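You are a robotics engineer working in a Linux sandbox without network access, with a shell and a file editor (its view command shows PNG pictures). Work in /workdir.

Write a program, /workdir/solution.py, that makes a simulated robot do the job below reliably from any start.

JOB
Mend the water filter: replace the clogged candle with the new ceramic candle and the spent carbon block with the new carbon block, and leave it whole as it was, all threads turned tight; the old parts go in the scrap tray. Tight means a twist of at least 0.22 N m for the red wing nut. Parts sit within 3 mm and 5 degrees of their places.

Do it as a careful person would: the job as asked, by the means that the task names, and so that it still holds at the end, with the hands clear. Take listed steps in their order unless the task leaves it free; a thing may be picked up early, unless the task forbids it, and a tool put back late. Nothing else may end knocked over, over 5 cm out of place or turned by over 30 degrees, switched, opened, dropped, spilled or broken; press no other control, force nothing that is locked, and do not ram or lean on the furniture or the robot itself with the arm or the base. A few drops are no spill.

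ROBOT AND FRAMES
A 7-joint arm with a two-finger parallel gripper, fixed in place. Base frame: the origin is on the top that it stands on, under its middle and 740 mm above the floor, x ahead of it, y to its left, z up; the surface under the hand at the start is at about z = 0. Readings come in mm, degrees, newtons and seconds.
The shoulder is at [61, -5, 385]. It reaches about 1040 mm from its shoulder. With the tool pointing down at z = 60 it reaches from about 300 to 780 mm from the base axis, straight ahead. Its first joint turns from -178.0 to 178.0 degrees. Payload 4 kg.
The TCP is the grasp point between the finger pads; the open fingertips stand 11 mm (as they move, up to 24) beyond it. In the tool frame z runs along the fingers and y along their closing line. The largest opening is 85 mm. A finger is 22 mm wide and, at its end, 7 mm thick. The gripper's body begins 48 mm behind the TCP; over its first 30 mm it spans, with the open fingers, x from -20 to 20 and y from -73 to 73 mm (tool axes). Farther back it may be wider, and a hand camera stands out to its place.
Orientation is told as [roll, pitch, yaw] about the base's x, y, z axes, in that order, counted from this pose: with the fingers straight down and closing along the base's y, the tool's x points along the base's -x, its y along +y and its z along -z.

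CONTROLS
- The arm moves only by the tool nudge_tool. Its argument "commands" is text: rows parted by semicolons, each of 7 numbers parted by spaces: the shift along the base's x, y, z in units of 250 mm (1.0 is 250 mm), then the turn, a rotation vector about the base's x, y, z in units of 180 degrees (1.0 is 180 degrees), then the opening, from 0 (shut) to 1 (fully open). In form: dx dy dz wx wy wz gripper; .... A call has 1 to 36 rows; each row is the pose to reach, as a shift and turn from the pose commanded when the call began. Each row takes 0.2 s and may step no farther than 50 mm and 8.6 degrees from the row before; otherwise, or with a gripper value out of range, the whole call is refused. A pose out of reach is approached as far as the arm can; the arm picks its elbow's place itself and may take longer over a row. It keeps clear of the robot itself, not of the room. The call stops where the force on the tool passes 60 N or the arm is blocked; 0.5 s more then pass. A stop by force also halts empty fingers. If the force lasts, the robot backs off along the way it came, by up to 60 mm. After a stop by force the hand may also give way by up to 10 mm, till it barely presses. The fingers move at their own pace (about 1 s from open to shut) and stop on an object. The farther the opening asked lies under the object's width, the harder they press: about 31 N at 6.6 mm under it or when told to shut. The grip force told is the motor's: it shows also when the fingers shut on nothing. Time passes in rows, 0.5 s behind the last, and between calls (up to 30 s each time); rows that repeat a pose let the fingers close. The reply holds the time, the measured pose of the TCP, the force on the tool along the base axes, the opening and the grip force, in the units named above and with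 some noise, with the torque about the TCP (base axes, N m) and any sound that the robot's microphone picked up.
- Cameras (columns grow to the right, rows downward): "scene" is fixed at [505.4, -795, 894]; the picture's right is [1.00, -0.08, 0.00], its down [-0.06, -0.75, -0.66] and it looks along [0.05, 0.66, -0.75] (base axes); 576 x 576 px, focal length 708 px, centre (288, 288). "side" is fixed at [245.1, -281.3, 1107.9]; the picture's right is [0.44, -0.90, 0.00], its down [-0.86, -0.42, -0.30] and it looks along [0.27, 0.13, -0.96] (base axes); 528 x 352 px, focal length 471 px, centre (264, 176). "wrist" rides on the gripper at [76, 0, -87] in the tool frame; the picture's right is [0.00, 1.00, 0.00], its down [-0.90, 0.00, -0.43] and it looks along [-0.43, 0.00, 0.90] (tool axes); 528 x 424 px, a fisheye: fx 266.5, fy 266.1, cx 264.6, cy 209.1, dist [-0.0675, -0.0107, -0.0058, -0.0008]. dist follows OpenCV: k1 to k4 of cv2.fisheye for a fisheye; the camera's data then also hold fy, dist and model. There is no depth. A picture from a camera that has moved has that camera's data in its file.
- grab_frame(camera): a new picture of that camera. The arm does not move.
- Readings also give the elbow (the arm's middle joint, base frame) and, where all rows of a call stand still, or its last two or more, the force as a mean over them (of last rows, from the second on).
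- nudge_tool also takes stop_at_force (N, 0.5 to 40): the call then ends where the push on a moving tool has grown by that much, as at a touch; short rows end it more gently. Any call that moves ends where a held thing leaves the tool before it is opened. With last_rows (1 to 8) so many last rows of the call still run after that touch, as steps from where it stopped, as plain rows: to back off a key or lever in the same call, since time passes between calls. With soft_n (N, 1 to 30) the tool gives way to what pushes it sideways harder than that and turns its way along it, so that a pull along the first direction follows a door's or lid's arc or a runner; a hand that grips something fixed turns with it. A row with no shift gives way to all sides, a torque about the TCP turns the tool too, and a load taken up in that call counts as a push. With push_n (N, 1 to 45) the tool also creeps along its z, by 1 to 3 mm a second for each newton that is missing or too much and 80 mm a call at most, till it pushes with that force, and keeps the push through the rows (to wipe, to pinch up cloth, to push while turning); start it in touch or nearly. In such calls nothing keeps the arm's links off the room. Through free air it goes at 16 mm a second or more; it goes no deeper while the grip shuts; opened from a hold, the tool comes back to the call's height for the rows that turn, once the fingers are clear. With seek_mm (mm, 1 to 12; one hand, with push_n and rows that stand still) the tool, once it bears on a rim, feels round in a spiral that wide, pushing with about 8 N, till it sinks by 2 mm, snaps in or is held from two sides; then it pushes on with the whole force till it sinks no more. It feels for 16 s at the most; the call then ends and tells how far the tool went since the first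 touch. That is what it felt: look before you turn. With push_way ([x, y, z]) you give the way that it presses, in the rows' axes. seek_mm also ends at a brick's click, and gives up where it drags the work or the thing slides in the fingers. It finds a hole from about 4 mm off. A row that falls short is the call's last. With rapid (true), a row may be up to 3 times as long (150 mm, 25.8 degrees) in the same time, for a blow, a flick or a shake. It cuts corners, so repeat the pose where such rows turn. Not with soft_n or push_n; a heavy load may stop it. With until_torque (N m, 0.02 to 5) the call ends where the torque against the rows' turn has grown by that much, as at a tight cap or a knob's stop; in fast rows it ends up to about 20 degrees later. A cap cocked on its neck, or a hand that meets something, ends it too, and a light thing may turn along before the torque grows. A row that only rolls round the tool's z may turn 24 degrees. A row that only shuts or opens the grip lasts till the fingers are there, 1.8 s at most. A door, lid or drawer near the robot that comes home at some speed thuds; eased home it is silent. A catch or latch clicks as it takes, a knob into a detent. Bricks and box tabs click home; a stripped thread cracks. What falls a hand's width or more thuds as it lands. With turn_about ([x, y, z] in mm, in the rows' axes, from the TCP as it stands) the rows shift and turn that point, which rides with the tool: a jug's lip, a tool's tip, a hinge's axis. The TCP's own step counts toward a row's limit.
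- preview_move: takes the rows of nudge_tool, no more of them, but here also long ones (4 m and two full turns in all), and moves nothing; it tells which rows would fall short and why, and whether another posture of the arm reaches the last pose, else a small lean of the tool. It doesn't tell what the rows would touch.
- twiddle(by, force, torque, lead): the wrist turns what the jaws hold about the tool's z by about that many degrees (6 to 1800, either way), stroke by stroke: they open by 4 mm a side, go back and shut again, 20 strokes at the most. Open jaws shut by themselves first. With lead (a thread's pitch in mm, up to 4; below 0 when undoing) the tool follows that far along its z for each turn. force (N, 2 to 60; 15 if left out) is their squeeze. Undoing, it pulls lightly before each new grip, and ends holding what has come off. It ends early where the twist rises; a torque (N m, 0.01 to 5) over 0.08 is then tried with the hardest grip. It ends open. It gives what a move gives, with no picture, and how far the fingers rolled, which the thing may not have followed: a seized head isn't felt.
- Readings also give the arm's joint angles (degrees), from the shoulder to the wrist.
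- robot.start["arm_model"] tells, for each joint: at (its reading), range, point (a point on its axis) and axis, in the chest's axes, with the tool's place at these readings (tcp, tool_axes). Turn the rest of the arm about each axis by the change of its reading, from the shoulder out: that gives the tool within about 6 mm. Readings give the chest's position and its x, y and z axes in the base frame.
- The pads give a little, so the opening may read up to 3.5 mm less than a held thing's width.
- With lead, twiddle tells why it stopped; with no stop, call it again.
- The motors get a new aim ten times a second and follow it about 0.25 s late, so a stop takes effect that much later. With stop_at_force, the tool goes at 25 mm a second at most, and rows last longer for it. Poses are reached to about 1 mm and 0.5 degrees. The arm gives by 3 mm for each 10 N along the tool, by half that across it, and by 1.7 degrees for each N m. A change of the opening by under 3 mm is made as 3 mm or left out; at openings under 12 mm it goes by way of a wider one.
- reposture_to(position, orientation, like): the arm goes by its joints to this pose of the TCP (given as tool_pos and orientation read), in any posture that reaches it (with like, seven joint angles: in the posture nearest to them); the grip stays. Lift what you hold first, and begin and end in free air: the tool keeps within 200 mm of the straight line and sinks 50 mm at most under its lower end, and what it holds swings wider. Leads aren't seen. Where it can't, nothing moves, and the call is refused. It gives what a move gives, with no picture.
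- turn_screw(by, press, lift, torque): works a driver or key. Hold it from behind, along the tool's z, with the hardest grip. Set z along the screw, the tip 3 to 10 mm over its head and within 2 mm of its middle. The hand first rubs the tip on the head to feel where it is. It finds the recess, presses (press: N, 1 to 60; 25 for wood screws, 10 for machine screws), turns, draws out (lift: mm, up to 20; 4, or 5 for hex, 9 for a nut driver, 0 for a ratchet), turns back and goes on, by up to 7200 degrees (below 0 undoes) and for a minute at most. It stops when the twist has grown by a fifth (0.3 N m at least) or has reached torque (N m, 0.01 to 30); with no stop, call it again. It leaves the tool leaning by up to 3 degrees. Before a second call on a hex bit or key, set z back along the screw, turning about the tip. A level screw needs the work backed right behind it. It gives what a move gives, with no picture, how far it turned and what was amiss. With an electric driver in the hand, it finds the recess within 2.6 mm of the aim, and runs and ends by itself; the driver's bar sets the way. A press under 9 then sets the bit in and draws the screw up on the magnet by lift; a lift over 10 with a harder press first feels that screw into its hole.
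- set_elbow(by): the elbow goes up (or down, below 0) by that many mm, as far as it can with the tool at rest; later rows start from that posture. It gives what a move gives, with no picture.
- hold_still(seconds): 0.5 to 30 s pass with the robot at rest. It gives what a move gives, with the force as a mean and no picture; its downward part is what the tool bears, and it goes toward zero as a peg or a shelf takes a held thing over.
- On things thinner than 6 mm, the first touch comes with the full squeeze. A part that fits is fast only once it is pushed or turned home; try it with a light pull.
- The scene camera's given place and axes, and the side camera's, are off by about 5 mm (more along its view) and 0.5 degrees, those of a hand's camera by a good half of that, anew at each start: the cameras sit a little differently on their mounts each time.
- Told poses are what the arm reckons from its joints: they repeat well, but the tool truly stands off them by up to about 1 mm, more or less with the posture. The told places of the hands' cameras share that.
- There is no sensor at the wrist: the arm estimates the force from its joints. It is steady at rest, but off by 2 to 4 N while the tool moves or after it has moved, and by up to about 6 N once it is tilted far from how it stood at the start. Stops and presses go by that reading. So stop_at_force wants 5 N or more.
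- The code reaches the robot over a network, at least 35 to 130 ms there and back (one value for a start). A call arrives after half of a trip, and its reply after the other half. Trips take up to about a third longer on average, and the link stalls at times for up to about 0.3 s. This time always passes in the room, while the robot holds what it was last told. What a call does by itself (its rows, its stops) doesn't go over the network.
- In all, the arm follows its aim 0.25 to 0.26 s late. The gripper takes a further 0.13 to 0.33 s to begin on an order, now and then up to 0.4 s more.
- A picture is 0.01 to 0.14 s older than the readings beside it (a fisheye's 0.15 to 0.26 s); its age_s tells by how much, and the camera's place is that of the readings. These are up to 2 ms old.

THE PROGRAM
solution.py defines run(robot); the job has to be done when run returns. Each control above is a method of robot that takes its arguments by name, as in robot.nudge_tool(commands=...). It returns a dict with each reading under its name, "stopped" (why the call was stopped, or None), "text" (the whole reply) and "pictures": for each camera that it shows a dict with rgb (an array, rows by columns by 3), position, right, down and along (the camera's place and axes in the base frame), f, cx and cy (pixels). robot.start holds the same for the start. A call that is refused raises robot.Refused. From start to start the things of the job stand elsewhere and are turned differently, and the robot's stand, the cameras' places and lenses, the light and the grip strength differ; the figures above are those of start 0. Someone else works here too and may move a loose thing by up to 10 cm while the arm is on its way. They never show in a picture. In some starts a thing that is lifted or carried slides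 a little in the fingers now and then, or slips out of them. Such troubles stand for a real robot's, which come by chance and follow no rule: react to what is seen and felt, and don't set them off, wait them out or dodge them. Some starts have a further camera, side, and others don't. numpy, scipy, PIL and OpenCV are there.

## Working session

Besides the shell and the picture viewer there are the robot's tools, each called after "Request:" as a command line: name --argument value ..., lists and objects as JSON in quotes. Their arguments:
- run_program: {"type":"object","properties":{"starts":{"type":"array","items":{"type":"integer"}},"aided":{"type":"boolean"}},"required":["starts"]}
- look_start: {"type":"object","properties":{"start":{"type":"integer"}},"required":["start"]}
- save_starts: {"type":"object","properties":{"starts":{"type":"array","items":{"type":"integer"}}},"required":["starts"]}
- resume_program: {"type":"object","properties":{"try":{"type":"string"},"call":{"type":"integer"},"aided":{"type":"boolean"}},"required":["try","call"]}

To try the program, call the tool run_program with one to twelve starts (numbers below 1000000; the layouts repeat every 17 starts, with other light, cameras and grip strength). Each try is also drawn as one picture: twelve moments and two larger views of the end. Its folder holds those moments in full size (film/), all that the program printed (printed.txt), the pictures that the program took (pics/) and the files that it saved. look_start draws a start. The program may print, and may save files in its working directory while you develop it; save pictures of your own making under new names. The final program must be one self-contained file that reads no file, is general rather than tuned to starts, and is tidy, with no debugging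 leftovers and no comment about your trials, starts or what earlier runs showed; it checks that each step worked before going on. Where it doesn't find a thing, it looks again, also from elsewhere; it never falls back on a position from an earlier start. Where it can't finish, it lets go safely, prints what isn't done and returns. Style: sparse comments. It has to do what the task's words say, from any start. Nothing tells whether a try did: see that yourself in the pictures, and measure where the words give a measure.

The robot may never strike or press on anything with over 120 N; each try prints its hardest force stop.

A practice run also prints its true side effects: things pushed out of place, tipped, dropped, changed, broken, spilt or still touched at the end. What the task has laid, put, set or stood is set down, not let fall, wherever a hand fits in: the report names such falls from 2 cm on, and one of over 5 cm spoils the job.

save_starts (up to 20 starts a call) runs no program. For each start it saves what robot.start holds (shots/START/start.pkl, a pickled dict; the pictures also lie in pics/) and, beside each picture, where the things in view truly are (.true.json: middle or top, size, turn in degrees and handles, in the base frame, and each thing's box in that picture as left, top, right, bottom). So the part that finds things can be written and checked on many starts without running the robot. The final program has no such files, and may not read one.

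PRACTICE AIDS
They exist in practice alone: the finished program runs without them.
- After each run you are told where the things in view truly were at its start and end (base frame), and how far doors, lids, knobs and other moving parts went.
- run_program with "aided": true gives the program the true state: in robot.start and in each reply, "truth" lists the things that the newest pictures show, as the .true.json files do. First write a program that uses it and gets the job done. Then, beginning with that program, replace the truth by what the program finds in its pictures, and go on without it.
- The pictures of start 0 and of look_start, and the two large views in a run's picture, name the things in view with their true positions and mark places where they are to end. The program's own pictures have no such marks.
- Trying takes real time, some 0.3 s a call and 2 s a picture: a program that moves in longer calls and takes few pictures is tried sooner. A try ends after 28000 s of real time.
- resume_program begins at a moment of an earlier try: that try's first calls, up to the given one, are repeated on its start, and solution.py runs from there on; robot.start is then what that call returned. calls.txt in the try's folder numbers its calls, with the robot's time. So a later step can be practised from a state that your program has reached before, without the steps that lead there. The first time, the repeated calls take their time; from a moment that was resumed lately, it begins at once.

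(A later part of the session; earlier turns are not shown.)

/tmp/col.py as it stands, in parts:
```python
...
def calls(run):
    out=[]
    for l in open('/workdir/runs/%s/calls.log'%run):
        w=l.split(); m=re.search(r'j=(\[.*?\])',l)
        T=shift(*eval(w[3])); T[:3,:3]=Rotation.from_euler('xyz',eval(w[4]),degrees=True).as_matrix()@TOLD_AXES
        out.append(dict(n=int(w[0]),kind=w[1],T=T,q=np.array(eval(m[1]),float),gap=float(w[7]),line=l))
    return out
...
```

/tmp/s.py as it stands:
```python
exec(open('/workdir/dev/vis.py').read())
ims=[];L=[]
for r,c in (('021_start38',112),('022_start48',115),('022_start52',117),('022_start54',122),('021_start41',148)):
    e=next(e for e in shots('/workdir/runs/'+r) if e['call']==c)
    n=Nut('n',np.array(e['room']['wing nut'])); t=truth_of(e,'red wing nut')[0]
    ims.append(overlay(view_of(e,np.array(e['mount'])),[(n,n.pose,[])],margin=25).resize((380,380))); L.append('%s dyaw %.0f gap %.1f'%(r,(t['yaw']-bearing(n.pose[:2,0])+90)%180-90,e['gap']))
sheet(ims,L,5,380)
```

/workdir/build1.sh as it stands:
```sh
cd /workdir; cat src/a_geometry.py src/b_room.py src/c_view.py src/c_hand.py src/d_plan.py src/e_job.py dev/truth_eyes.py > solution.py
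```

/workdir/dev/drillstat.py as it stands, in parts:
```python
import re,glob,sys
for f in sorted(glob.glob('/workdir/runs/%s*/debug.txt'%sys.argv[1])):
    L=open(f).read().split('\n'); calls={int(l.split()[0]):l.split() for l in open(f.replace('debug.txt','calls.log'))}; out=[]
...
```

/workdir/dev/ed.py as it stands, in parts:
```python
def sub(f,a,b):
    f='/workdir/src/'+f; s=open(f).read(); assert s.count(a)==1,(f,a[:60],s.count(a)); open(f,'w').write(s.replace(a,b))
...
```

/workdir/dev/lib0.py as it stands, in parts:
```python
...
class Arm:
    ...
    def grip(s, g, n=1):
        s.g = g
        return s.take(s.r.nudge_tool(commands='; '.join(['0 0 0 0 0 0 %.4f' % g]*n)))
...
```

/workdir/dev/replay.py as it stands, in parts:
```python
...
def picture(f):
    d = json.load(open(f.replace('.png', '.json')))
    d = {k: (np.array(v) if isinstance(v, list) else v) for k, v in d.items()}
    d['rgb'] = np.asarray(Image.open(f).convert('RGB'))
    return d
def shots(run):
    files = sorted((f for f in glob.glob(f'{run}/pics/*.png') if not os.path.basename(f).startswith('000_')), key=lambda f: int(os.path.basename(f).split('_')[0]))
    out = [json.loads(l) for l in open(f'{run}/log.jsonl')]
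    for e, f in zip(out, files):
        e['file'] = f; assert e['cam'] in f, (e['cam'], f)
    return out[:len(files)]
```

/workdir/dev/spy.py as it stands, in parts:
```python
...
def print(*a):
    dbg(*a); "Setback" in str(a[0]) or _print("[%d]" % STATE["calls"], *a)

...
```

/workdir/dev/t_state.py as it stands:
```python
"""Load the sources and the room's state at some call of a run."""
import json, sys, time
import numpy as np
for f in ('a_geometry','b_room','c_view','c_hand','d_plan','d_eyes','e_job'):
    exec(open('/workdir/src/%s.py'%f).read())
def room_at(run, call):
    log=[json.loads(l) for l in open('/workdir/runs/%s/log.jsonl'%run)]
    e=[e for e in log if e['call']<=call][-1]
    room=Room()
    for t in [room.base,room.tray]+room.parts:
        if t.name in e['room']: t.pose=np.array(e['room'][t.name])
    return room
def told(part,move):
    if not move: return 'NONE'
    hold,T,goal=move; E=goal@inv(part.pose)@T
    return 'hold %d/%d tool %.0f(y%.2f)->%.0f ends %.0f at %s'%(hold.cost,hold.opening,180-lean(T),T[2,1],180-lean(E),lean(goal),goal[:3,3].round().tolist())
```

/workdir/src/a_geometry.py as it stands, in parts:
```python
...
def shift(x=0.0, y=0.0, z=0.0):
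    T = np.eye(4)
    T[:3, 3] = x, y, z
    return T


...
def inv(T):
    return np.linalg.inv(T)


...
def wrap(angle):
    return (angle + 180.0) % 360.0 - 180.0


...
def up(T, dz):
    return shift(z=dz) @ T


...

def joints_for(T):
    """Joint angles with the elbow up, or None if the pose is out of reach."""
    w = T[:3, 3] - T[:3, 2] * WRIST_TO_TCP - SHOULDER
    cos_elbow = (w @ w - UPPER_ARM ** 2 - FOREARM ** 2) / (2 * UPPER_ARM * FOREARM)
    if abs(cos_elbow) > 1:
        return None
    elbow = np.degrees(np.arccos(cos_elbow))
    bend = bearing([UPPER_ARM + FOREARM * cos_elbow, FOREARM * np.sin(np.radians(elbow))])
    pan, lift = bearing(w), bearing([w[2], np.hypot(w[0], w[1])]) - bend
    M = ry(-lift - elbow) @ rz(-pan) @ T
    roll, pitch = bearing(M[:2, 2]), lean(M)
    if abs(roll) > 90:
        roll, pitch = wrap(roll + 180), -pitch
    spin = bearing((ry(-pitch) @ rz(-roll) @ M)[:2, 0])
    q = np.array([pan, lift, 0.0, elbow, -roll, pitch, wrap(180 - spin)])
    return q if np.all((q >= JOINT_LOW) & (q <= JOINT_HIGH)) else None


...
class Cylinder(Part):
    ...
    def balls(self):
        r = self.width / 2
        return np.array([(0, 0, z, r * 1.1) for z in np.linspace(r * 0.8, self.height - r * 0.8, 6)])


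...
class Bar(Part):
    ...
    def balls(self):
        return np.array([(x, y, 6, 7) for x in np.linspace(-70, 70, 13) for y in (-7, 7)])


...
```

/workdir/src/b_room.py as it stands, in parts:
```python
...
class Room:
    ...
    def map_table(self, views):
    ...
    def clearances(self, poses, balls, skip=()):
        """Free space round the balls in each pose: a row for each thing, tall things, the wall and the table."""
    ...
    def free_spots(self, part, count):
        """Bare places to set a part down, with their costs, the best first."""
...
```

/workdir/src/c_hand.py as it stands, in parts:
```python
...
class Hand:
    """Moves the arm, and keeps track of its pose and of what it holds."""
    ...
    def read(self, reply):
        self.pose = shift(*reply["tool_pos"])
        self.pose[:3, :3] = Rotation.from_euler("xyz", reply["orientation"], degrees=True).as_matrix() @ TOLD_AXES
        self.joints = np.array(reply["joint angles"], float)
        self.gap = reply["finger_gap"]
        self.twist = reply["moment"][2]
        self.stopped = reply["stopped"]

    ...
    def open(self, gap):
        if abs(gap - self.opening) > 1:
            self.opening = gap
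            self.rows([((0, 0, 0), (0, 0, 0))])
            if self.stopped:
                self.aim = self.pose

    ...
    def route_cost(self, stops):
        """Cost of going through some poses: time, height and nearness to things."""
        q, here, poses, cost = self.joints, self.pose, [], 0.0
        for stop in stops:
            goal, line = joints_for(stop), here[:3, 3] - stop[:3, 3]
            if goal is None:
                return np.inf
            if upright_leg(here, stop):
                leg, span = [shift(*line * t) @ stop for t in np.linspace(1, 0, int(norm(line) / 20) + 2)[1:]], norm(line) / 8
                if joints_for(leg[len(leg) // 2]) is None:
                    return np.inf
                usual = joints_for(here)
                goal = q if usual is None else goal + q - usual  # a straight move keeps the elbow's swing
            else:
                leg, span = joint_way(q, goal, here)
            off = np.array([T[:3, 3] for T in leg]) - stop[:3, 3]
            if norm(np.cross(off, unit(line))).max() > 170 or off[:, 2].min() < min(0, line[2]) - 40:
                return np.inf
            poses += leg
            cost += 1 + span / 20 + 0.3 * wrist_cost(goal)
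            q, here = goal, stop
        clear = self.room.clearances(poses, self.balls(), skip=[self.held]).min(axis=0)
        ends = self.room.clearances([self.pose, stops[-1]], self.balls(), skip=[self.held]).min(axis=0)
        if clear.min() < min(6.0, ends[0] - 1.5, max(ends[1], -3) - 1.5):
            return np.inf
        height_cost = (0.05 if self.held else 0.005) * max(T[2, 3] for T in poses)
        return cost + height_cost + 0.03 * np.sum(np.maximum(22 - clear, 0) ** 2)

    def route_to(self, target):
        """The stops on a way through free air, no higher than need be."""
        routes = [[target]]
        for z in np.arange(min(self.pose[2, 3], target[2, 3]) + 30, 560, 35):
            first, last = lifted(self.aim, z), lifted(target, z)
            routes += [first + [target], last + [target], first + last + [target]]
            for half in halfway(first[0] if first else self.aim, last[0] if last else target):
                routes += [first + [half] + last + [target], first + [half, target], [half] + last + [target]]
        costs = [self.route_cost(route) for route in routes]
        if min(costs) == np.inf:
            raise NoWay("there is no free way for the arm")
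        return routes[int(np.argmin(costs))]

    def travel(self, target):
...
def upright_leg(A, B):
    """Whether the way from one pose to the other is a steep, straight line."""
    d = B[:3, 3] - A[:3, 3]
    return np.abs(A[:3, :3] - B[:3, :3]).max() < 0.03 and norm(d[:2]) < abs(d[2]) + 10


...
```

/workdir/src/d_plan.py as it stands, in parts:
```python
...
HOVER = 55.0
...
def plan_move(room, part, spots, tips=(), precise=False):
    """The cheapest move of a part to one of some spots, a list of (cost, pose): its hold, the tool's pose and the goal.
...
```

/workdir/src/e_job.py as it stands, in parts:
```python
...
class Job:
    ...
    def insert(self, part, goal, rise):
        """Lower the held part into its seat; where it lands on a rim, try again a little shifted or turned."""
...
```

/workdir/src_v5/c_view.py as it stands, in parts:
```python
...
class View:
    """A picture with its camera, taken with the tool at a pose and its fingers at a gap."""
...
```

```bash
cd /workdir && cat src/d_eyes.py
```

```text
# ---------------------------------------------------------------- looking

SURE, FOUND, CERTAIN = 0.25, 0.33, 0.42
FIRST_SWEEP = ((-40, 0, 12), (0, 0, 30), (40, 0, 12))
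SECOND_SWEEP = ((-75, 150, 0), (-25, 150, 0), (25, 150, 0), (75, 150, 0))
CLOSE_VIEWS = ((-90, -15), (0, 30), (90, -15))
ROUND_THE_ROD = ((-135, 240), (-45, 270), (45, 225), (135, 270), (0, 225))


class Eyes:
    """Finds the things and keeps their poses in the room up to date."""

    def __init__(self, robot, hand, room):
        self.robot, self.hand, self.room = robot, hand, room
        self.mount = np.eye(4)
        self.ahead = azimuth(hand.pose[:3, 3])

    def look(self, camera="wrist"):
        self.hand.come_to_rest()
        picture = self.robot.grab_frame(camera=camera)["pictures"][camera]
        return View(picture, self.hand.pose, self.hand.gap, self.mount)

    def overview(self):
        return [self.look(camera) for camera in self.robot.start["pictures"] if camera != "wrist"]

    def is_free(self, T):
        return joints_for(T) is not None and self.room.clearances([T], self.hand.balls(), [self.hand.held]).min() > 15

    def look_from(self, poses):
        """Views from those of the poses that the arm can get to."""
        views = []
        for T in filter(self.is_free, poses):
            with contextlib.suppress(NoWay):
                self.hand.travel(T)
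                views.append(self.look())
        return views

    def look_at(self, point, distance, heading, slant=0):
        """A view of a point, with the tool's heading and tilt as near to those asked as can be."""
        options = [(abs(tilt - slant) + 0.2 * abs(way - heading) + 0.2 * more,
                    shift(*point) @ pointing(azimuth(point) + way, tilt) @ shift(-35, 0, -distance - more))
                   for tilt in (0, 15, -15, 30, -30, 45, 60) for way in range(-150, 151, 30) for more in (0, 70, 140)]
        options = [(cost + wrist_cost(joints_for(T)), T) for cost, T in options if joints_for(T) is not None]
        for _, T in sorted(options, key=lambda option: option[0]):
            if self.is_free(T):
                return self.look_from([T])
        return []

    def sweep(self, stations):
        poses = [shift(*SHOULDER[:2]) @ rz(self.ahead + pan) @ shift(480, 0, 400) @ pointing(heading, tilt)
                 for pan, heading, tilt in stations]
        self.hand.rise_to(400)
        return self.look_from(poses[::1 if azimuth(self.hand.pose[:3, 3]) < self.ahead else -1]) + self.overview()

    def survey(self):
        room, hand = self.room, self.hand
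        views = [View(picture, hand.pose, hand.gap) for picture in self.robot.start["pictures"].values()]
        for pose in guesses(views, room, room.base)[:1]:
            self.ahead = azimuth(pose[:3, 3])
        hand.open(85)
        views, near = [], []
        for stations in (FIRST_SWEEP, SECOND_SWEEP, FIRST_SWEEP):
            views = views[-6:] + self.sweep(stations)
            for pose in guesses(views, room, room.base)[:1]:
                room.assemble(pose)
                room.map_table(views)
                near = self.look_from([shift(*pose[:2, 3], z) @ pointing(azimuth(pose[:3, 3]) + spin) for spin, z in ROUND_THE_ROD])
            if len(near) >= 3 and self.calibrate(near):
                break
        else:
            raise GiveUp("the filter is not to be found")
        for view in views + near:
            view.mount(self.mount)
        self.find(room.tray, views + near)
        room.map_table(views)
        for part in room.new:
            self.find(part, views + near)
        room.map_table(views)
        return True

    def calibrate(self, views):
        """Measure the whole filter and the mount of the hand's camera together, in views from all round the rod."""
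        room = self.room
        whole, others = copy.copy(room.base), room.bells + room.old + [room.nut]
        whole.edges = np.concatenate([Base.edges, raised(Bar.edges, BAR_SEAT)])
        whole.screen += (box(-76, 76, -13, 13, BAR_SEAT, NUT_SEAT),)
        pose, _ = align_flat(views, whole, whole.pose, others)
        pose, offset, share = fit(views, whole, pose, others, pose, [3, 3, 0, 0, 0, 2], [3, 3, 3, 0.4, 0.4, 0.4],
                                  reaches=(7, 5, 3, 2, 1.5, 1.2, 1.2))
        room.assemble(max(pose, pose @ rz(180), key=lambda T: colour_share(views, room.base, T, [])))
        if share < 0.5:
            return False
        self.mount = inv(views[0].told) @ views[0].camera @ offset
        for view in views:
            view.mount(self.mount)
        rating, room.nut.pose = best_of([rate(views[-2:], room, room.nut, T) for T in room.perches(room.nut)])
        return rating > 0.7 * SURE

    def confirm(self, thing, views, sure=SURE):
        """Whether a thing shows about where it should be. Its pose is set right, unless it is known better."""
        room = self.room
        rating, pose = rate(views, room, thing, thing.pose)
        corners = thing.edges["point"]
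        known = room.base is thing or room.base is room.holder(thing.middle())
        if rating > sure and norm(apply(pose, corners) - apply(thing.pose, corners)).max() > 1.8 * known:
            room.move(thing, pose)
        return rating > sure

    def find(self, thing, views=()):
        """Search ever wider for a thing, and make sure of it from close by."""
        room, last, views, best = self.room, thing.pose, list(views), (0.0, None)
        searches = [list if views else lambda: self.look_round(last[:3, 3] * (1, 1, 0)),
                    lambda: self.sweep(SECOND_SWEEP), lambda: self.sweep(FIRST_SWEEP)]
        for search, hideout in zip(searches, (last, room.base.pose, room.tray.pose)):
            if best[0] < CERTAIN:
                views = (views + search())[-12:]
                hideouts = [shift(*hideout[:2, 3])] if thing in room.parts and hideout is not None else []
                for pose in guesses(views, room, thing) + hideouts:
                    if best[0] < CERTAIN:
                        best = best_of([best, self.examine(thing, pose)])
        rating, pose = best
        if rating < FOUND:
            raise GiveUp("the %s is not to be found" % thing.name)
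        if last is not None and max(lean(last), lean(pose)) < 20:
            turned = bearing((inv(pose) @ last)[:2, 0])
            pose = pose @ rz(turned if thing.is_round else 180 * round(turned / 180))
        room.move(thing, pose)

    def look_round(self, point):
        self.hand.rise_to(250)
        return self.look_at(point, 330, -90) + self.look_at(point, 330, 90)

    def examine(self, thing, guess):
        """The rating and the pose of a thing near a guess, by close views from three sides."""
        last, thing.pose = thing.pose, guess
        try:
            sides = CLOSE_VIEWS[::-1 if self.hand.spin() > 0 else 1]
            views = [view for heading, slant in sides for view in self.look_at(thing.middle(), 190, heading, slant)]
        finally:
            thing.pose = last
        return (locate if thing in self.room.parts else rate)(views, self.room, thing, guess) if views else (0.0, guess)

    def check(self, part):
        """Look whether a part is where it should be, else search for it. Returns how far it was off."""
        before, views = part.middle(), [self.look()]
        holder = self.room.holder(before)
        holder_seen = holder is None or self.confirm(holder, views)
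        if not self.confirm(part, views):
            if not holder_seen:
                self.find(holder)
            self.find(part)
        return norm(part.middle() - before)

    def check_load(self, holder=None):
        """Look how the held part sits between the pads, and where its holder is. Returns how far that was off."""
        hand, part, views = self.hand, self.hand.held, [self.look()]
        share, pose = rate_held(views, self.room, part, hand.pose)
        slide, sight = pose[:3, 3] - part.pose[:3, 3], unit(views[0].position - part.pose[:3, 3])
        spun = abs(bearing((inv(part.pose) @ pose)[:2, 0])) > 8
        if share > SURE and (norm(np.cross(slide, sight)) > 1.2 or abs(slide @ sight) > 2.5 or spun):
            part.pose = pose
            hand.take(part)
        if holder is None:
            return 0.0
        before = holder.middle()
        if not self.confirm(holder, views, 0.8 * SURE):
            self.find(holder)
        return norm(holder.middle() - before)
```

```bash
cd /workdir && grep -E "^(19[0-9]|20[0-9]|21[0-2]) " runs/033_start160/calls.log | cut -c1-300
```

```text
190 hold_ 432.6 [274.7,-426.0,21.3] [-0.1,54.8,163.5] [-0.8,0.0,-1.3] [-0.04,-0.21,-0.02] 64.2 0.1 j=[-95, 73, 0, 116, 73, -57, 10] 
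191 hold_ 433.8 [274.7,-426.0,21.3] [-0.1,54.8,163.5] [-0.9,0.0,-1.4] [-0.05,-0.22,-0.01] 64.2 0.1 j=[-95, 73, 0, 116, 73, -57, 10] 
193 nudge 436.1 [274.7,-426.1,21.7] [0.0,55.0,163.6] [-1.4,0.2,0.7] [-0.07,-0.19,-0.01] 40.7 23.2 j=[-95, 73, 0, 116, 73, -57, 10] 
194 nudge 437.7 [274.6,-425.6,76.3] [-0.1,54.8,163.5] [0.5,0.7,-1.0] [-0.09,-0.14,-0.08] 40.7 23.1 j=[-95, 64, -1, 120, 76, -55, 5] 
195 hold_ 438.8 [274.6,-425.6,75.9] [0.0,54.9,163.6] [0.4,0.7,-1.1] [-0.09,-0.15,-0.08] 40.7 22.3 j=[-95, 64, -1, 120, 76, -55, 5] 
197 nudge 441.8 [274.6,-425.8,241.7] [-0.1,54.9,163.5] [-0.2,1.0,-0.9] [-0.15,-0.14,-0.16] 40.7 22.7 j=[-96, 38, -1, 124, 92, -53, -23] 
198 nudge 444.7 [275.2,-425.6,522.0] [0.0,54.9,163.6] [-0.5,0.4,-2.2] [-0.2,-0.37,-0.06] 40.7 22.5 j=[-90, 8, 5, 101, 121, -71, -80] 
199 nudge 446.5 [274.8,-425.4,577.1] [0.0,54.9,163.6] [-0.1,1.4,-1.6] [-0.1,-0.27,-0.21] 40.7 22.5 j=[-90, 6, 6, 93, 124, -76, -89] 
200 hold_ 447.7 [274.6,-425.7,576.6] [-0.1,54.9,163.5] [-0.2,1.2,-1.5] [-0.08,-0.26,-0.19] 40.7 22.4 j=[-90, 6, 6, 93, 124, -76, -89] 
201 hold_ 448.8 [274.6,-425.7,576.6] [-0.1,54.9,163.6] [-0.2,1.3,-1.6] [-0.1,-0.28,-0.19] 40.7 22.8 j=[-90, 6, 6, 93, 124, -76, -89] 
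203 nudge 453.9 [274.9,-426.3,476.1] [-0.2,54.9,163.4] [-0.8,1.5,-0.8] [-0.05,-0.2,-0.15] 40.7 22.3 j=[-93, 10, 2, 107, 118, -66, -72] 
204 nudge 458.5 [274.8,-426.2,376.2] [-0.1,54.9,163.5] [-0.7,1.4,-0.8] [-0.24,-0.19,-0.03] 40.7 22.5 j=[-93, 19, 2, 117, 109, -59, -53] 
205 nudge 463.2 [274.3,-425.3,275.7] [-0.2,54.9,163.5] [-1.2,1.6,-1.3] [-0.09,-0.33,-0.14] 40.7 22.7 j=[-95, 32, 0, 123, 96, -54, -30] 
206 nudge 467.8 [275.2,-425.4,176.3] [-0.1,54.9,163.5] [-1.4,1.0,-1.4] [-0.16,-0.29,-0.05] 40.7 22.8 j=[-95, 48, -1, 124, 84, -53, -10] 
207 nudge 469.2 [275.2,-426.4,157.1] [0.0,54.9,163.6] [-0.6,0.6,-0.6] [-0.2,-0.16,0.09] 25.1 0.6 j=[-95, 51, -1, 124, 82, -54, -6] heard: thud; stopped in row 5: the held thing left the tool; the commanded pose is now the measured one
208 nudge 471.0 [275.1,-426.1,156.9] [-0.1,54.9,163.5] [-1.3,2.5,-1.3] [-0.38,-0.32,-0.03] 63.8 0.1 j=[-95, 51, -1, 124, 82, -54, -6] heard: thud, thud
209 nudge 472.2 [275.1,-426.2,197.5] [-0.1,54.8,163.5] [-1.6,1.2,-1.7] [-0.05,-0.37,-0.13] 63.8 0.1 j=[-95, 45, -1, 124, 86, -53, -14] 
210 nudge 473.5 [274.7,-426.2,250.6] [-0.1,54.8,163.5] [-1.1,1.2,-1.0] [0.0,-0.38,-0.31] 63.8 0.1 j=[-95, 36, 0, 124, 93, -53, -25] 
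211 repos 480.4 [327.3,-360.0,330.2] [0.0,-0.1,149.9] [-0.4,0.5,-0.3] [-0.14,-0.04,0.26] 63.8 0.1 j=[-54, 23, 0, 92, 0, 65, 23] 
212 repos 487.1 [323.7,-415.3,330.0] [-0.1,-0.2,28.6] [0.6,1.6,-0.4] [-0.3,0.08,0.13] 63.8 0.0 j=[-56, 28, 3, 84, -2, 68, -92] 
```

```bash
cd /workdir && cat > dev/t_noway.py <<'EOF'
exec(open('/workdir/dev/t_state.py').read())
import re,glob
cases=[]
for d in sorted(glob.glob('runs/033_start*')):
    L=open(d+'/debug.txt').read().split('\n')
    for i,l in enumerate(L):
        if 'no free way' in l:
            j=max(k for k in range(i) if 'check_load' in L[k] and k>max(m for m in range(i) if ' plan ' in L[m]) and all('check_load' not in L[m] for m in range(max(m for m in range(i) if ' plan ' in L[m]),k)))
            p=max(m for m in range(i) if ' plan ' in L[m])
            cases.append((d.split('/')[1],int(L[p].split()[0]),int(L[j].split()[0]),int(l.split()[0]),L[p]))
for run,c0,c1,c2,pl in cases:
    print(run,c0,c1,c2,pl[10:].strip())
    for l in open('runs/%s/calls.log'%run):
        if c1-1<=int(l.split()[0])<=c2: w=l.split(); print('   ',w[0],w[1],w[3],w[4],l[l.index('j='):].strip())
EOF
python3 dev/t_noway.py; grep -c "no free way" runs/0[23]*/debug.txt | grep -v ":0"
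```

```text
033_start153 289 302 302 plan wing nut table ((hold60,[544.0, -276.7, 24.3]156,[518.5, -305.6, 5.1]40),table)
    301 hold_ [543.8,-276.3,79.3] [0.0,-24.0,157.5] j=[-29, 73, 0, 44, 3, 87, 5]
033_start159 592 605 605 plan wing nut table ((hold60,[531.3, -409.7, 23.1]136,[517.1, -425.0, 5.1]40),table)
    604 hold_ [531.0,-409.9,77.9] [-0.2,44.0,38.6] j=[-23, 82, 3, 36, 35, 87, -128]
033_start159 629 642 642 plan wing nut table ((hold60,[531.6, -409.7, 23.1]136,[517.1, -425.0, 5.1]40),table)
    641 hold_ [531.6,-409.9,78.1] [0.1,44.0,38.8] j=[-23, 82, 3, 35, 35, 87, -127]
033_start160 182 196 198 plan wing nut table ((hold60,[274.8, -426.1, 21.2]125,[420.0, -480.0, 0.0]),table)
    195 hold_ [274.6,-425.6,75.9] [0.0,54.9,163.6] j=[-95, 64, -1, 120, 76, -55, 5]
    197 nudge [274.6,-425.8,241.7] [-0.1,54.9,163.5] j=[-96, 38, -1, 124, 92, -53, -23]
    198 nudge [275.2,-425.6,522.0] [0.0,54.9,163.6] j=[-90, 8, 5, 101, 121, -71, -80]
033_start161 488 501 501 plan wing nut table ((hold60,[462.7, -486.4, 23.1]136,[435.9, -504.1, 5.1]40),table)
    500 hold_ [463.3,-487.0,78.4] [0.0,44.1,33.2] j=[-32, 81, 2, 38, 38, 84, -126]
runs/024_start104/debug.txt:1
runs/024_start105/debug.txt:12
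runs/024_start107/debug.txt:1
runs/024_start113/debug.txt:17
runs/027_start124/debug.txt:25
runs/027_start125/debug.txt:12
runs/031_start149/debug.txt:2
runs/031_start150/debug.txt:3
runs/032_start151/debug.txt:2
runs/032_start155/debug.txt:2
runs/033_start153/debug.txt:1
runs/033_start159/debug.txt:2
runs/033_start160/debug.txt:1
runs/033_start161/debug.txt:1
```

```bash
cd /workdir && cat > dev/t_noway2.py <<'EOF'
exec(open('/workdir/dev/t_state.py').read())
class R: pass
def hand_at(run,call):
    log=[json.loads(l) for l in open('/workdir/runs/%s/log.jsonl'%run)]
    e=[e for e in log if e['call']<=call][-1]
    line=[l for l in open('runs/%s/calls.log'%run) if int(l.split()[0])<=call][-1]
    h=Hand.__new__(Hand); h.room=room_at(run,call); h.pose=h.aim=np.array(e['pose']); h.gap=e['gap']
    h.joints=np.array(eval(line[line.index('j=')+2:line.index(']',line.index('j='))+1]),float)
    h.held=h.room.nut; h.grip=inv(h.pose)@h.held.pose
    return h
for run,c0,c1,xy in (('033_start153',289,302,(520,-300)),('033_start159',592,605,(520,-420)),('033_start161',488,501,(440,-500)),('033_start160',182,196,(420,-480))):
    r0=room_at(run,c1-5); h=hand_at(run,c1)
    move=plan_move(r0,r0.nut,[(0,shift(*xy))],r0.nut.tips)
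    print(run,told(r0.nut,move))
    hold,T,goal=move; h.held.hold=hold
    target=up(goal,HOVER)@inv(h.grip)
    print('  from',h.joints,'to',joints_for(target),target[:3,3].round())
    try: print('  route',[ (s[:3,3].round().tolist()) for s in h.route_to(target)])
    except NoWay: 
        print('  NoWay; ends',h.room.clearances([h.pose,target],h.balls(),skip=[h.held]).round().T)
EOF
python3 dev/t_noway2.py
```

```text
033_start153 hold 60/64 tool 24(y0.00)->60 ends 40 at [519.0, -306.0, 5.0]
  from [-29.  73.   0.  44.   3.  87.   5.] to [-56.08928832  90.63682017   0.          28.47016792 -42.15294393
 104.98486177 136.29536943] [ 515. -318.   73.]
  route [[515.0, -318.0, 73.0]]
033_start159 hold 60/64 tool 44(y0.00)->40 ends 40 at [517.0, -425.0, 5.0]
  from [ -23.   82.    3.   36.   35.   87. -128.] to [-59.83470018  81.73798387   0.          33.10646791 -33.87061612
  88.23828766 -52.23244766] [ 512. -434.   76.]
  route [[482.0, -389.0, 53.0], [512.0, -434.0, 106.0], [512.0, -434.0, 76.0]]
033_start161 hold 60/64 tool 44(y0.00)->40 ends 40 at [436.0, -504.0, 5.0]
  from [ -32.   81.    2.   38.   38.   84. -126.] to [-70.70079259  79.46724751   0.          38.42747545 -35.39625364
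  83.57779293 -53.45644823] [ 428. -512.   77.]
  route [[409.0, -457.0, 107.0], [428.0, -512.0, 107.0], [428.0, -512.0, 77.0]]
033_start160 hold 60/64 tool 55(y0.00)->40 ends 0 at [420.0, -480.0, 0.0]
  from [-95.  64.  -1. 120.  76. -55.   5.] to [-71.30140586  76.90842693   0.          46.13021861 -34.72892072
  80.97975993 -49.3546088 ] [ 410. -491.   72.]
  route [[275.0, -426.0, 242.0], [410.0, -491.0, 72.0]]
```

```bash
cd /workdir && cat dev/replay.py; ls runs/033_start159/pics | head -5; grep -n "no free way" -B8 runs/033_start159/debug.txt | cut -c1-180 | head -24
```

```text
"""Load the solution's classes and a run's pictures."""
import sys, json, glob, os, pickle, time
import numpy as np
from PIL import Image
def load(build='/workdir/solution.py'):
    g = {'__name__': 'sol'}
    exec(compile(open(build).read(), build, 'exec'), g)
    return g
def picture(f):
    d = json.load(open(f.replace('.png', '.json')))
    d = {k: (np.array(v) if isinstance(v, list) else v) for k, v in d.items()}
    d['rgb'] = np.asarray(Image.open(f).convert('RGB'))
    return d
def shots(run):
    files = sorted((f for f in glob.glob(f'{run}/pics/*.png') if not os.path.basename(f).startswith('000_')), key=lambda f: int(os.path.basename(f).split('_')[0]))
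    out = [json.loads(l) for l in open(f'{run}/log.jsonl')]
    for e, f in zip(out, files):
        e['file'] = f; assert e['cam'] in f, (e['cam'], f)
    return out[:len(files)]
000_scene.json
000_scene.png
000_side.json
000_side.png
000_wrist.json
217- 592 1308    -> None [519.7, -419.1, 11.2]124 err [0.5, 1.5, -0.8] tilt 124/124
218- 592 1308  -> False
219- 592 1308  carry wing nut table
220- 592 1308    plan wing nut table ((hold60,[531.3, -409.7, 23.1]136,[517.1, -425.0, 5.1]40),table)
221- 596 1328      confirm wing nut True 0.48 shift [-0.2, -0.0] err [0.2, 1.5, -0.8] tilt 124/124
222- 596 1328    check wing nut 0.23 [519.4, -419.2, 11.2]124 err [0.2, 1.5, -0.8] tilt 124/124
223- 600 1333    confirm wing nut True 0.41 shift [0.1, -0.4] err [0.3, 1.2, -0.8] tilt 124/124
224- 605 1338    check_load 0.00 [519.0, -419.2, 65.8]124 err [0.1, 1.1, -0.2] tilt 123/124 grip [2.5, 0.3, 19.2]100
225: 605 1338  Setback: there is no free way for the arm.
--
233- 629 1388    -> (0.56,[520.0, -419.2, 11.2]124) [519.1, -419.6, 11.4]124 err [0.4, 0.4, -0.6] tilt 124/124
234- 629 1388  -> None [520.0, -419.2, 11.2]124 err [0.8, 1.5, -0.8] tilt 124/124
235- 629 1388  carry wing nut table
236- 629 1388    plan wing nut table ((hold60,[531.6, -409.7, 23.1]136,[517.1, -425.0, 5.1]40),table)
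237- 633 1408      confirm wing nut True 0.49 shift [-0.2, 0.1] err [0.6, 1.7, -0.8] tilt 124/124
238- 633 1408    check wing nut 0.18 [519.8, -419.0, 11.2]124 err [0.6, 1.7, -0.8] tilt 124/124
239- 637 1412    confirm wing nut True 0.44 shift [-0.0, -0.3] err [0.6, 1.3, -0.8] tilt 124/124
240- 642 1418    check_load 0.00 [519.2, -419.4, 65.0]124 err [0.4, 0.7, -1.1] tilt 124/124 grip [2.1, 0.4, 20.3]100
241: 642 1418  Setback: there is no free way for the arm.
```

```bash
cd /workdir && cat >> dev/t_state.py <<'EOF'
def with_map(room, run):
    sys.path.insert(0,'/workdir/dev'); import replay
    S=replay.shots('/workdir/runs/'+run); views=[]
    mount=np.array(S[-1]['mount'])
    for e in S:
        if e['room'].get('filter base'): break
        views.append(View(replay.picture(e['file']),np.array(e['pose']),e['gap'],mount))
    first=next(e for e in S if len(e['room'])>=11)
    r=room_at(run,first['call']); r.map_table(views)
    room.to_tall,room.to_edge,room.wall=r.to_tall,r.to_edge,r.wall
    return room
EOF
cat > dev/t_noway2.py <<'EOF'
exec(open('/workdir/dev/t_state.py').read())
def hand_at(run,call):
    log=[json.loads(l) for l in open('/workdir/runs/%s/log.jsonl'%run)]
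    e=[e for e in log if e['call']<=call][-1]
    line=[l for l in open('runs/%s/calls.log'%run) if int(l.split()[0])<=call][-1]
    h=Hand.__new__(Hand); h.room=with_map(room_at(run,call),run); h.pose=h.aim=np.array(e['pose']); h.gap=e['gap']
    h.joints=np.array(eval(line[line.index('j=')+2:line.index(']',line.index('j='))+1]),float)
    h.held=h.room.nut; h.grip=inv(h.pose)@h.held.pose
    return h
for run,c0,c1,xy in (('033_start153',289,302,(520,-300)),('033_start159',592,605,(520,-420)),('033_start161',488,501,(440,-500)),('033_start160',182,196,(420,-480))):
    r0=with_map(room_at(run,c1-5),run); h=hand_at(run,c1)
    move=plan_move(r0,r0.nut,r0.free_spots(r0.nut,24),r0.nut.tips)
    print(run,told(r0.nut,move))
    hold,T,goal=move; h.held.hold=hold
    target=up(goal,HOVER)@inv(h.grip)
    print('  from',h.joints,'to',joints_for(target).round(),target[:3,3].round())
    try: print('  route',[ (s[:3,3].round().tolist()) for s in h.route_to(target)])
    except NoWay: 
        print('  NoWay')
    print('  ends',h.room.clearances([h.pose,target],h.balls(),skip=[h.held]).round().T)
EOF
python3 dev/t_noway2.py
```

```text
033_start153 hold 60/64 tool 24(y0.00)->60 ends 40 at [519.0, -306.0, 5.0]
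  from [-29.  73.   0.  44.   3.  87.   5.] to [-56.  91.   0.  28. -42. 105. 136.] [ 515. -318.   73.]
  route [[515.0, -318.0, 73.0]]
  ends [[437.  77.  72.  66. 143.  57. 153.  67. 275. 308. 317. 499.  52.]
 [392. 117.  83. 182. 216. 150. 226. 159. 259. 351. 399. 612.  53.]]
033_start159 hold 60/64 tool 44(y0.00)->40 ends 40 at [517.0, -425.0, 5.0]
  from [ -23.   82.    3.   36.   35.   87. -128.] to [-60.  82.   0.  33. -34.  88. -52.] [ 512. -434.   76.]
  route [[482.0, -389.0, 53.0], [512.0, -434.0, 106.0], [512.0, -434.0, 76.0]]
  ends [[455. 122.  58. 183. 285. 173. 295. 182. 514. 444. 373. 460.  52.]
 [442. 198. 117. 257. 344. 240. 354. 249. 576. 489. 541. 727.  54.]]
033_start161 hold 60/64 tool 44(y0.00)->40 ends 40 at [436.0, -504.0, 5.0]
  from [ -32.   81.    2.   38.   38.   84. -126.] to [-71.  79.   0.  38. -35.  84. -53.] [ 428. -512.   77.]
  route [[409.0, -457.0, 107.0], [428.0, -512.0, 107.0], [428.0, -512.0, 77.0]]
  ends [[446.  27.  60.  74. 175.  63. 185.  72. 364. 462. 295. 421.  52.]
 [432. 102. 135. 169. 241. 144. 251. 153. 427. 517. 457. 701.  54.]]
033_start160 hold 60/64 tool 55(y0.00)->40 ends 0 at [420.0, -480.0, 0.0]
  from [-95.  64.  -1. 120.  76. -55.   5.] to [-71.  77.   0.  46. -35.  81. -49.] [ 410. -491.   72.]
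  route [[275.0, -426.0, 242.0], [410.0, -491.0, 72.0]]
  ends [[205.  61. 196.  65.  46.  64.  56.  73. 230. 295. 445. 736.  51.]
 [407. 103. 129. 157. 207. 139. 217. 148. 366. 334. 493. 700.  49.]]
```

```bash
cd /workdir && cat >> dev/t_noway2.py <<'EOF'
    h.swing=lambda T: (print('   swing',T[:3,3].round(),joints_for(T).round()), setattr(h,'pose',T), setattr(h,'aim',T), setattr(h,'joints',joints_for(T)))
    h.line=lambda T: (print('   line',T[:3,3].round()), setattr(h,'pose',T), setattr(h,'aim',T), setattr(h,'joints',joints_for(T)))
    try: h.travel(target)
    except NoWay: print('   travel NoWay')
EOF
python3 dev/t_noway2.py | grep -v "^ \["; diff <(sed -n '/^class Hand/,/^def lifted/p' runs/033_start153/solution.py) <(sed -n '/^class Hand/,/^def lifted/p' src/c_hand.py); grep -n "no free way" -B6 -A8 runs/033_start153/debug.txt | cut -c1-180
```

```text
033_start153 hold 60/64 tool 24(y0.00)->60 ends 40 at [519.0, -306.0, 5.0]
  from [-29.  73.   0.  44.   3.  87.   5.] to [-56.  91.   0.  28. -42. 105. 136.] [ 515. -318.   73.]
  route [[515.0, -318.0, 73.0]]
  ends [[437.  77.  72.  66. 143.  57. 153.  67. 275. 308. 317. 499.  52.]
   swing [ 515. -318.   73.] [-56.  91.   0.  28. -42. 105. 136.]
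033_start159 hold 60/64 tool 44(y0.00)->40 ends 40 at [517.0, -425.0, 5.0]
  from [ -23.   82.    3.   36.   35.   87. -128.] to [-60.  82.   0.  33. -34.  88. -52.] [ 512. -434.   76.]
  route [[482.0, -389.0, 53.0], [512.0, -434.0, 106.0], [512.0, -434.0, 76.0]]
  ends [[455. 122.  58. 183. 285. 173. 295. 182. 514. 444. 373. 460.  52.]
   swing [ 482. -389.   53.] [-42.  79.   0.  36.   2.  89. -90.]
   swing [ 512. -434.  106.] [-60.  79.   0.  34. -34.  90. -53.]
   line [ 512. -434.   76.]
033_start161 hold 60/64 tool 44(y0.00)->40 ends 40 at [436.0, -504.0, 5.0]
  from [ -32.   81.    2.   38.   38.   84. -126.] to [-71.  79.   0.  38. -35.  84. -53.] [ 428. -512.   77.]
  route [[409.0, -457.0, 107.0], [428.0, -512.0, 107.0], [428.0, -512.0, 77.0]]
  ends [[446.  27.  60.  74. 175.  63. 185.  72. 364. 462. 295. 421.  52.]
   swing [ 409. -457.  107.] [-53.  55.   0.  78.  -0.  47. -90.]
   swing [ 428. -512.  107.] [-71.  77.   0.  40. -35.  85. -55.]
   line [ 428. -512.   77.]
033_start160 hold 60/64 tool 55(y0.00)->40 ends 0 at [420.0, -480.0, 0.0]
  from [-95.  64.  -1. 120.  76. -55.   5.] to [-71.  77.   0.  46. -35.  81. -49.] [ 410. -491.   72.]
  route [[275.0, -426.0, 242.0], [410.0, -491.0, 72.0]]
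  ends [[205.  61. 196.  65.  46.  64.  56.  73. 230. 295. 445. 736.  51.]
   line [ 275. -426.  242.]
   swing [ 410. -491.   72.] [-71.  77.   0.  46. -35.  81. -49.]
101- 289  661  carry wing nut table
102- 289  661    plan wing nut table ((hold60,[544.0, -276.7, 24.3]156,[518.5, -305.6, 5.1]40),table)
103- 293  679      confirm wing nut True 0.54 shift [-0.2, 0.4] err [-0.2, 0.9, -0.8] tilt 124/124
104- 293  679    check wing nut 0.39 [533.9, -272.3, 11.2]124 err [-0.2, 0.9, -0.8] tilt 124/124
105- 297  683    confirm wing nut True 0.44 shift [-0.2, -0.1] err [-0.4, 0.9, -0.8] tilt 124/124
106- 302  689    check_load 0.00 [534.9, -272.9, 66.7]124 err [1.0, 0.8, 0.7] tilt 124/124 grip [-3.5, 0.4, 15.4]80
107: 302  689  Setback: there is no free way for the arm.
108- 302  689  get_clear
109- 302  689    set_down
110- 306  693      check_load 0.00 [534.6, -272.8, 121.3]124 err [0.6, 0.5, 0.3] tilt 124/124 grip [-3.7, 0.1, 16.1]80
111- 308  700      feel stop 90.6 above aim
112- 311  705  find wing nut
113- 317  723    guesses wing nut 2 [533.9, -272.9, 11.2]124
114- 317  723    examine wing nut [533.9, -272.9, 11.2]124
115- 328  744    -> (0.62,[534.2, -272.6, 11.2]124) [534.8, -272.5, 11.7]124 err [0.7, 0.8, -0.3] tilt 124/124
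```

```bash
cd /workdir && cat > dev/t_noway3.py <<'EOF'
exec(open('/workdir/dev/t_noway2.py').read().split('for run,c0')[0])
for run,c0,c1,c2 in (('033_start153',289,302,306),('033_start159',592,605,609),('033_start161',488,501,505)):
    r0=with_map(room_at(run,c0+4),run); h=hand_at(run,c1); h2=hand_at(run,c2)
    rp=with_map(room_at(run,c0),run)
    print(run, 'pose at plan', rp.nut.pose.round(2)[:3].tolist(), '\n at check', r0.nut.pose.round(2)[:3].tolist())
    move=plan_move(r0,r0.nut,r0.free_spots(r0.nut,24),r0.nut.tips)
    hold,T,goal=move; h.held.hold=hold
    print(' grip before',h.grip.round(2)[:3].tolist(),'\n after',h2.grip.round(2)[:3].tolist())
    h.grip=h2.grip
    target=up(goal,HOVER)@inv(h.grip)
    print('  to',joints_for(target),target[:3,3].round())
    try: print('  route',[ (s[:3,3].round().tolist()) for s in h.route_to(target)])
    except NoWay: print('  NoWay')
EOF
python3 dev/t_noway3.py; sed -n '/^def rate_held/,/^$/p' src/c_view.py
```

```text
033_start153 pose at plan [[0.37, 0.52, 0.77, 533.83], [0.93, -0.21, -0.31, -272.62], [0.0, 0.83, -0.56, 11.23]] 
 at check [[-0.38, -0.52, 0.77, 534.1], [-0.93, 0.21, -0.31, -272.65], [0.0, -0.83, -0.56, 11.23]]
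 grip before [[0.02, -0.17, 0.98, -4.57], [1.0, 0.01, -0.01, 0.08], [-0.01, 0.98, 0.17, 17.11]] 
 after [[0.11, -0.15, 0.98, -3.55], [0.97, 0.23, -0.07, 0.37], [-0.22, 0.96, 0.17, 15.35]]
  to None [ 519. -317.   71.]
  NoWay
033_start159 pose at plan [[-0.63, 0.44, 0.65, 519.91], [0.78, 0.35, 0.52, -418.74], [0.0, 0.83, -0.56, 11.23]] 
 at check [[-0.63, 0.44, 0.65, 519.65], [0.78, 0.35, 0.52, -419.13], [0.0, 0.83, -0.56, 11.23]]
 grip before [[0.0, 0.17, -0.98, 2.23], [1.0, 0.0, 0.0, -0.03], [0.0, -0.98, -0.17, 19.21]] 
 after [[-0.07, 0.16, -0.98, 2.54], [0.99, 0.16, -0.05, 0.26], [0.15, -0.97, -0.17, 19.21]]
  to None [ 514. -435.   76.]
  NoWay
033_start161 pose at plan [[-0.54, 0.47, 0.7, 450.12], [0.84, 0.3, 0.45, -494.77], [0.0, 0.83, -0.56, 11.23]] 
 at check [[-0.54, 0.47, 0.7, 450.12], [0.84, 0.3, 0.45, -494.77], [0.0, 0.83, -0.56, 11.23]]
 grip before [[0.0, 0.18, -0.98, 2.25], [1.0, 0.0, 0.0, -0.02], [0.0, -0.98, -0.18, 20.14]] 
 after [[-0.08, 0.17, -0.98, 3.33], [0.99, 0.15, -0.06, 0.32], [0.14, -0.97, -0.18, 18.41]]
  to None [ 431. -512.   76.]
  NoWay
def rate_held(views, room, part, tool):
    """Align a part between the pads, where it may have slid down or swivelled. Returns its share and its pose."""
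    others, spin = room.things([part]), 0 if part.is_round else 3
    frame = tool @ shift(z=part.hold.reach) @ ry(bearing(-tool[2, [2, 0]]))
    starts = [shift(*frame[:3, 2] * slide) @ part.pose @ rz(angle) for slide in part.slides for angle in part.spins]
    fits = [align(views, part, T, others, frame, (0, 2), [2, 0.5, 4, 0, 0, spin]) for T in starts]
    pose, share = max(fits, key=lambda found: found[1] - 0.003 * norm((found[0] - part.pose)[:3, 3]))
    swivelled, better = align(views, part, pose, others, frame, (0, 2, 4), [2, 0.5, 4, 0, 2, spin])
    return (better, swivelled) if better > share + 0.1 else (share, pose)
```

```bash
cd /workdir && cp -r src src_v6 && python3 - <<'EOF'
exec(open('dev/ed.py').read())
sub('src/a_geometry.py','''def joints_for(T):
    """Joint angles with the elbow up, or None if the pose is out of reach."""''','''def joints_for(T, near=0.0):
    """Joint angles with the elbow up and the fifth joint within 90 degrees of near, or None if out of reach."""''')
sub('src/a_geometry.py','    if abs(roll) > 90:\n','    if abs(wrap(roll + near)) > 90:\n')
sub('src/c_hand.py','''            goal, line = joints_for(stop), here[:3, 3] - stop[:3, 3]
            if goal is None:
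                return np.inf
            if upright_leg(here, stop):
''','''            straight, line = upright_leg(here, stop), here[:3, 3] - stop[:3, 3]
            goal = joints_for(stop, q[4] if straight else 0)
            if goal is None:
                return np.inf
            if straight:
''')
sub('src/c_hand.py','usual = joints_for(here)\n','usual = joints_for(here, q[4])\n')
EOF
python3 dev/t_noway2.py | grep -v "^ \[" | tail -8; cat dev/ed.py
```

```text
   swing [ 428. -512.  107.] [-71.  77.   0.  40. -35.  85. -55.]
   line [ 428. -512.   77.]
033_start160 hold 60/64 tool 55(y0.00)->40 ends 0 at [420.0, -480.0, 0.0]
  from [-95.  64.  -1. 120.  76. -55.   5.] to [-71.  77.   0.  46. -35.  81. -49.] [ 410. -491.   72.]
  route [[275.0, -426.0, 242.0], [410.0, -491.0, 72.0]]
  ends [[205.  61. 196.  65.  46.  64.  56.  73. 230. 295. 445. 736.  51.]
   line [ 275. -426.  242.]
   swing [ 410. -491.   72.] [-71.  77.   0.  46. -35.  81. -49.]
def sub(f,a,b):
    f='/workdir/src/'+f; s=open(f).read(); assert s.count(a)==1,(f,a[:60],s.count(a)); open(f,'w').write(s.replace(a,b))
def between(f,a,b,new):
    f='/workdir/src/'+f; s=open(f).read(); assert s.count(a)==1,(f,a,s.count(a)); i=s.index(a); j=s.index(b,i) if b else len(s); open(f,'w').write(s[:i]+new+s[j:])Traceback (most recent call last):
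  File "<stdin>", line 2, in <module>
  File "<string>", line 2, in sub
FileNotFoundError: [Errno 2] No such file or directory: '/workdir/src/src/a_geometry.py'
```

```bash
cd /workdir && python3 - <<'EOF'
exec(open('dev/ed.py').read())
sub('a_geometry.py','''def joints_for(T):
    """Joint angles with the elbow up, or None if the pose is out of reach."""''','''def joints_for(T, near=0.0):
    """Joint angles with the elbow up and the fifth joint within 90 degrees of near, or None if out of reach."""''')
sub('a_geometry.py','    if abs(roll) > 90:\n','    if abs(wrap(roll + near)) > 90:\n')
sub('c_hand.py','''            goal, line = joints_for(stop), here[:3, 3] - stop[:3, 3]
            if goal is None:
                return np.inf
            if upright_leg(here, stop):
''','''            straight, line = upright_leg(here, stop), here[:3, 3] - stop[:3, 3]
            goal = joints_for(stop, q[4] if straight else 0)
            if goal is None:
                return np.inf
            if straight:
''')
sub('c_hand.py','usual = joints_for(here)\n','usual = joints_for(here, q[4])\n')
EOF
python3 dev/t_noway2.py | grep -v "^ \[" | tail -8
```

```text
033_start160 hold 60/64 tool 55(y0.00)->40 ends 0 at [420.0, -480.0, 0.0]
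  from [-95.  64.  -1. 120.  76. -55.   5.] to [-71.  77.   0.  46. -35.  81. -49.] [ 410. -491.   72.]
  route [[275.0, -426.0, 172.0], [103.0, -649.0, 63.0], [410.0, -491.0, 172.0], [410.0, -491.0, 72.0]]
  ends [[205.  61. 196.  65.  46.  64.  56.  73. 230. 295. 445. 736.  51.]
   line [ 275. -426.  172.]
   swing [ 103. -649.   63.] [-83.  58.   0.  86.  24.  17. -31.]
   swing [ 410. -491.  172.] [-71.  68.   0.  48. -34.  87. -54.]
   line [ 410. -491.   72.]
```

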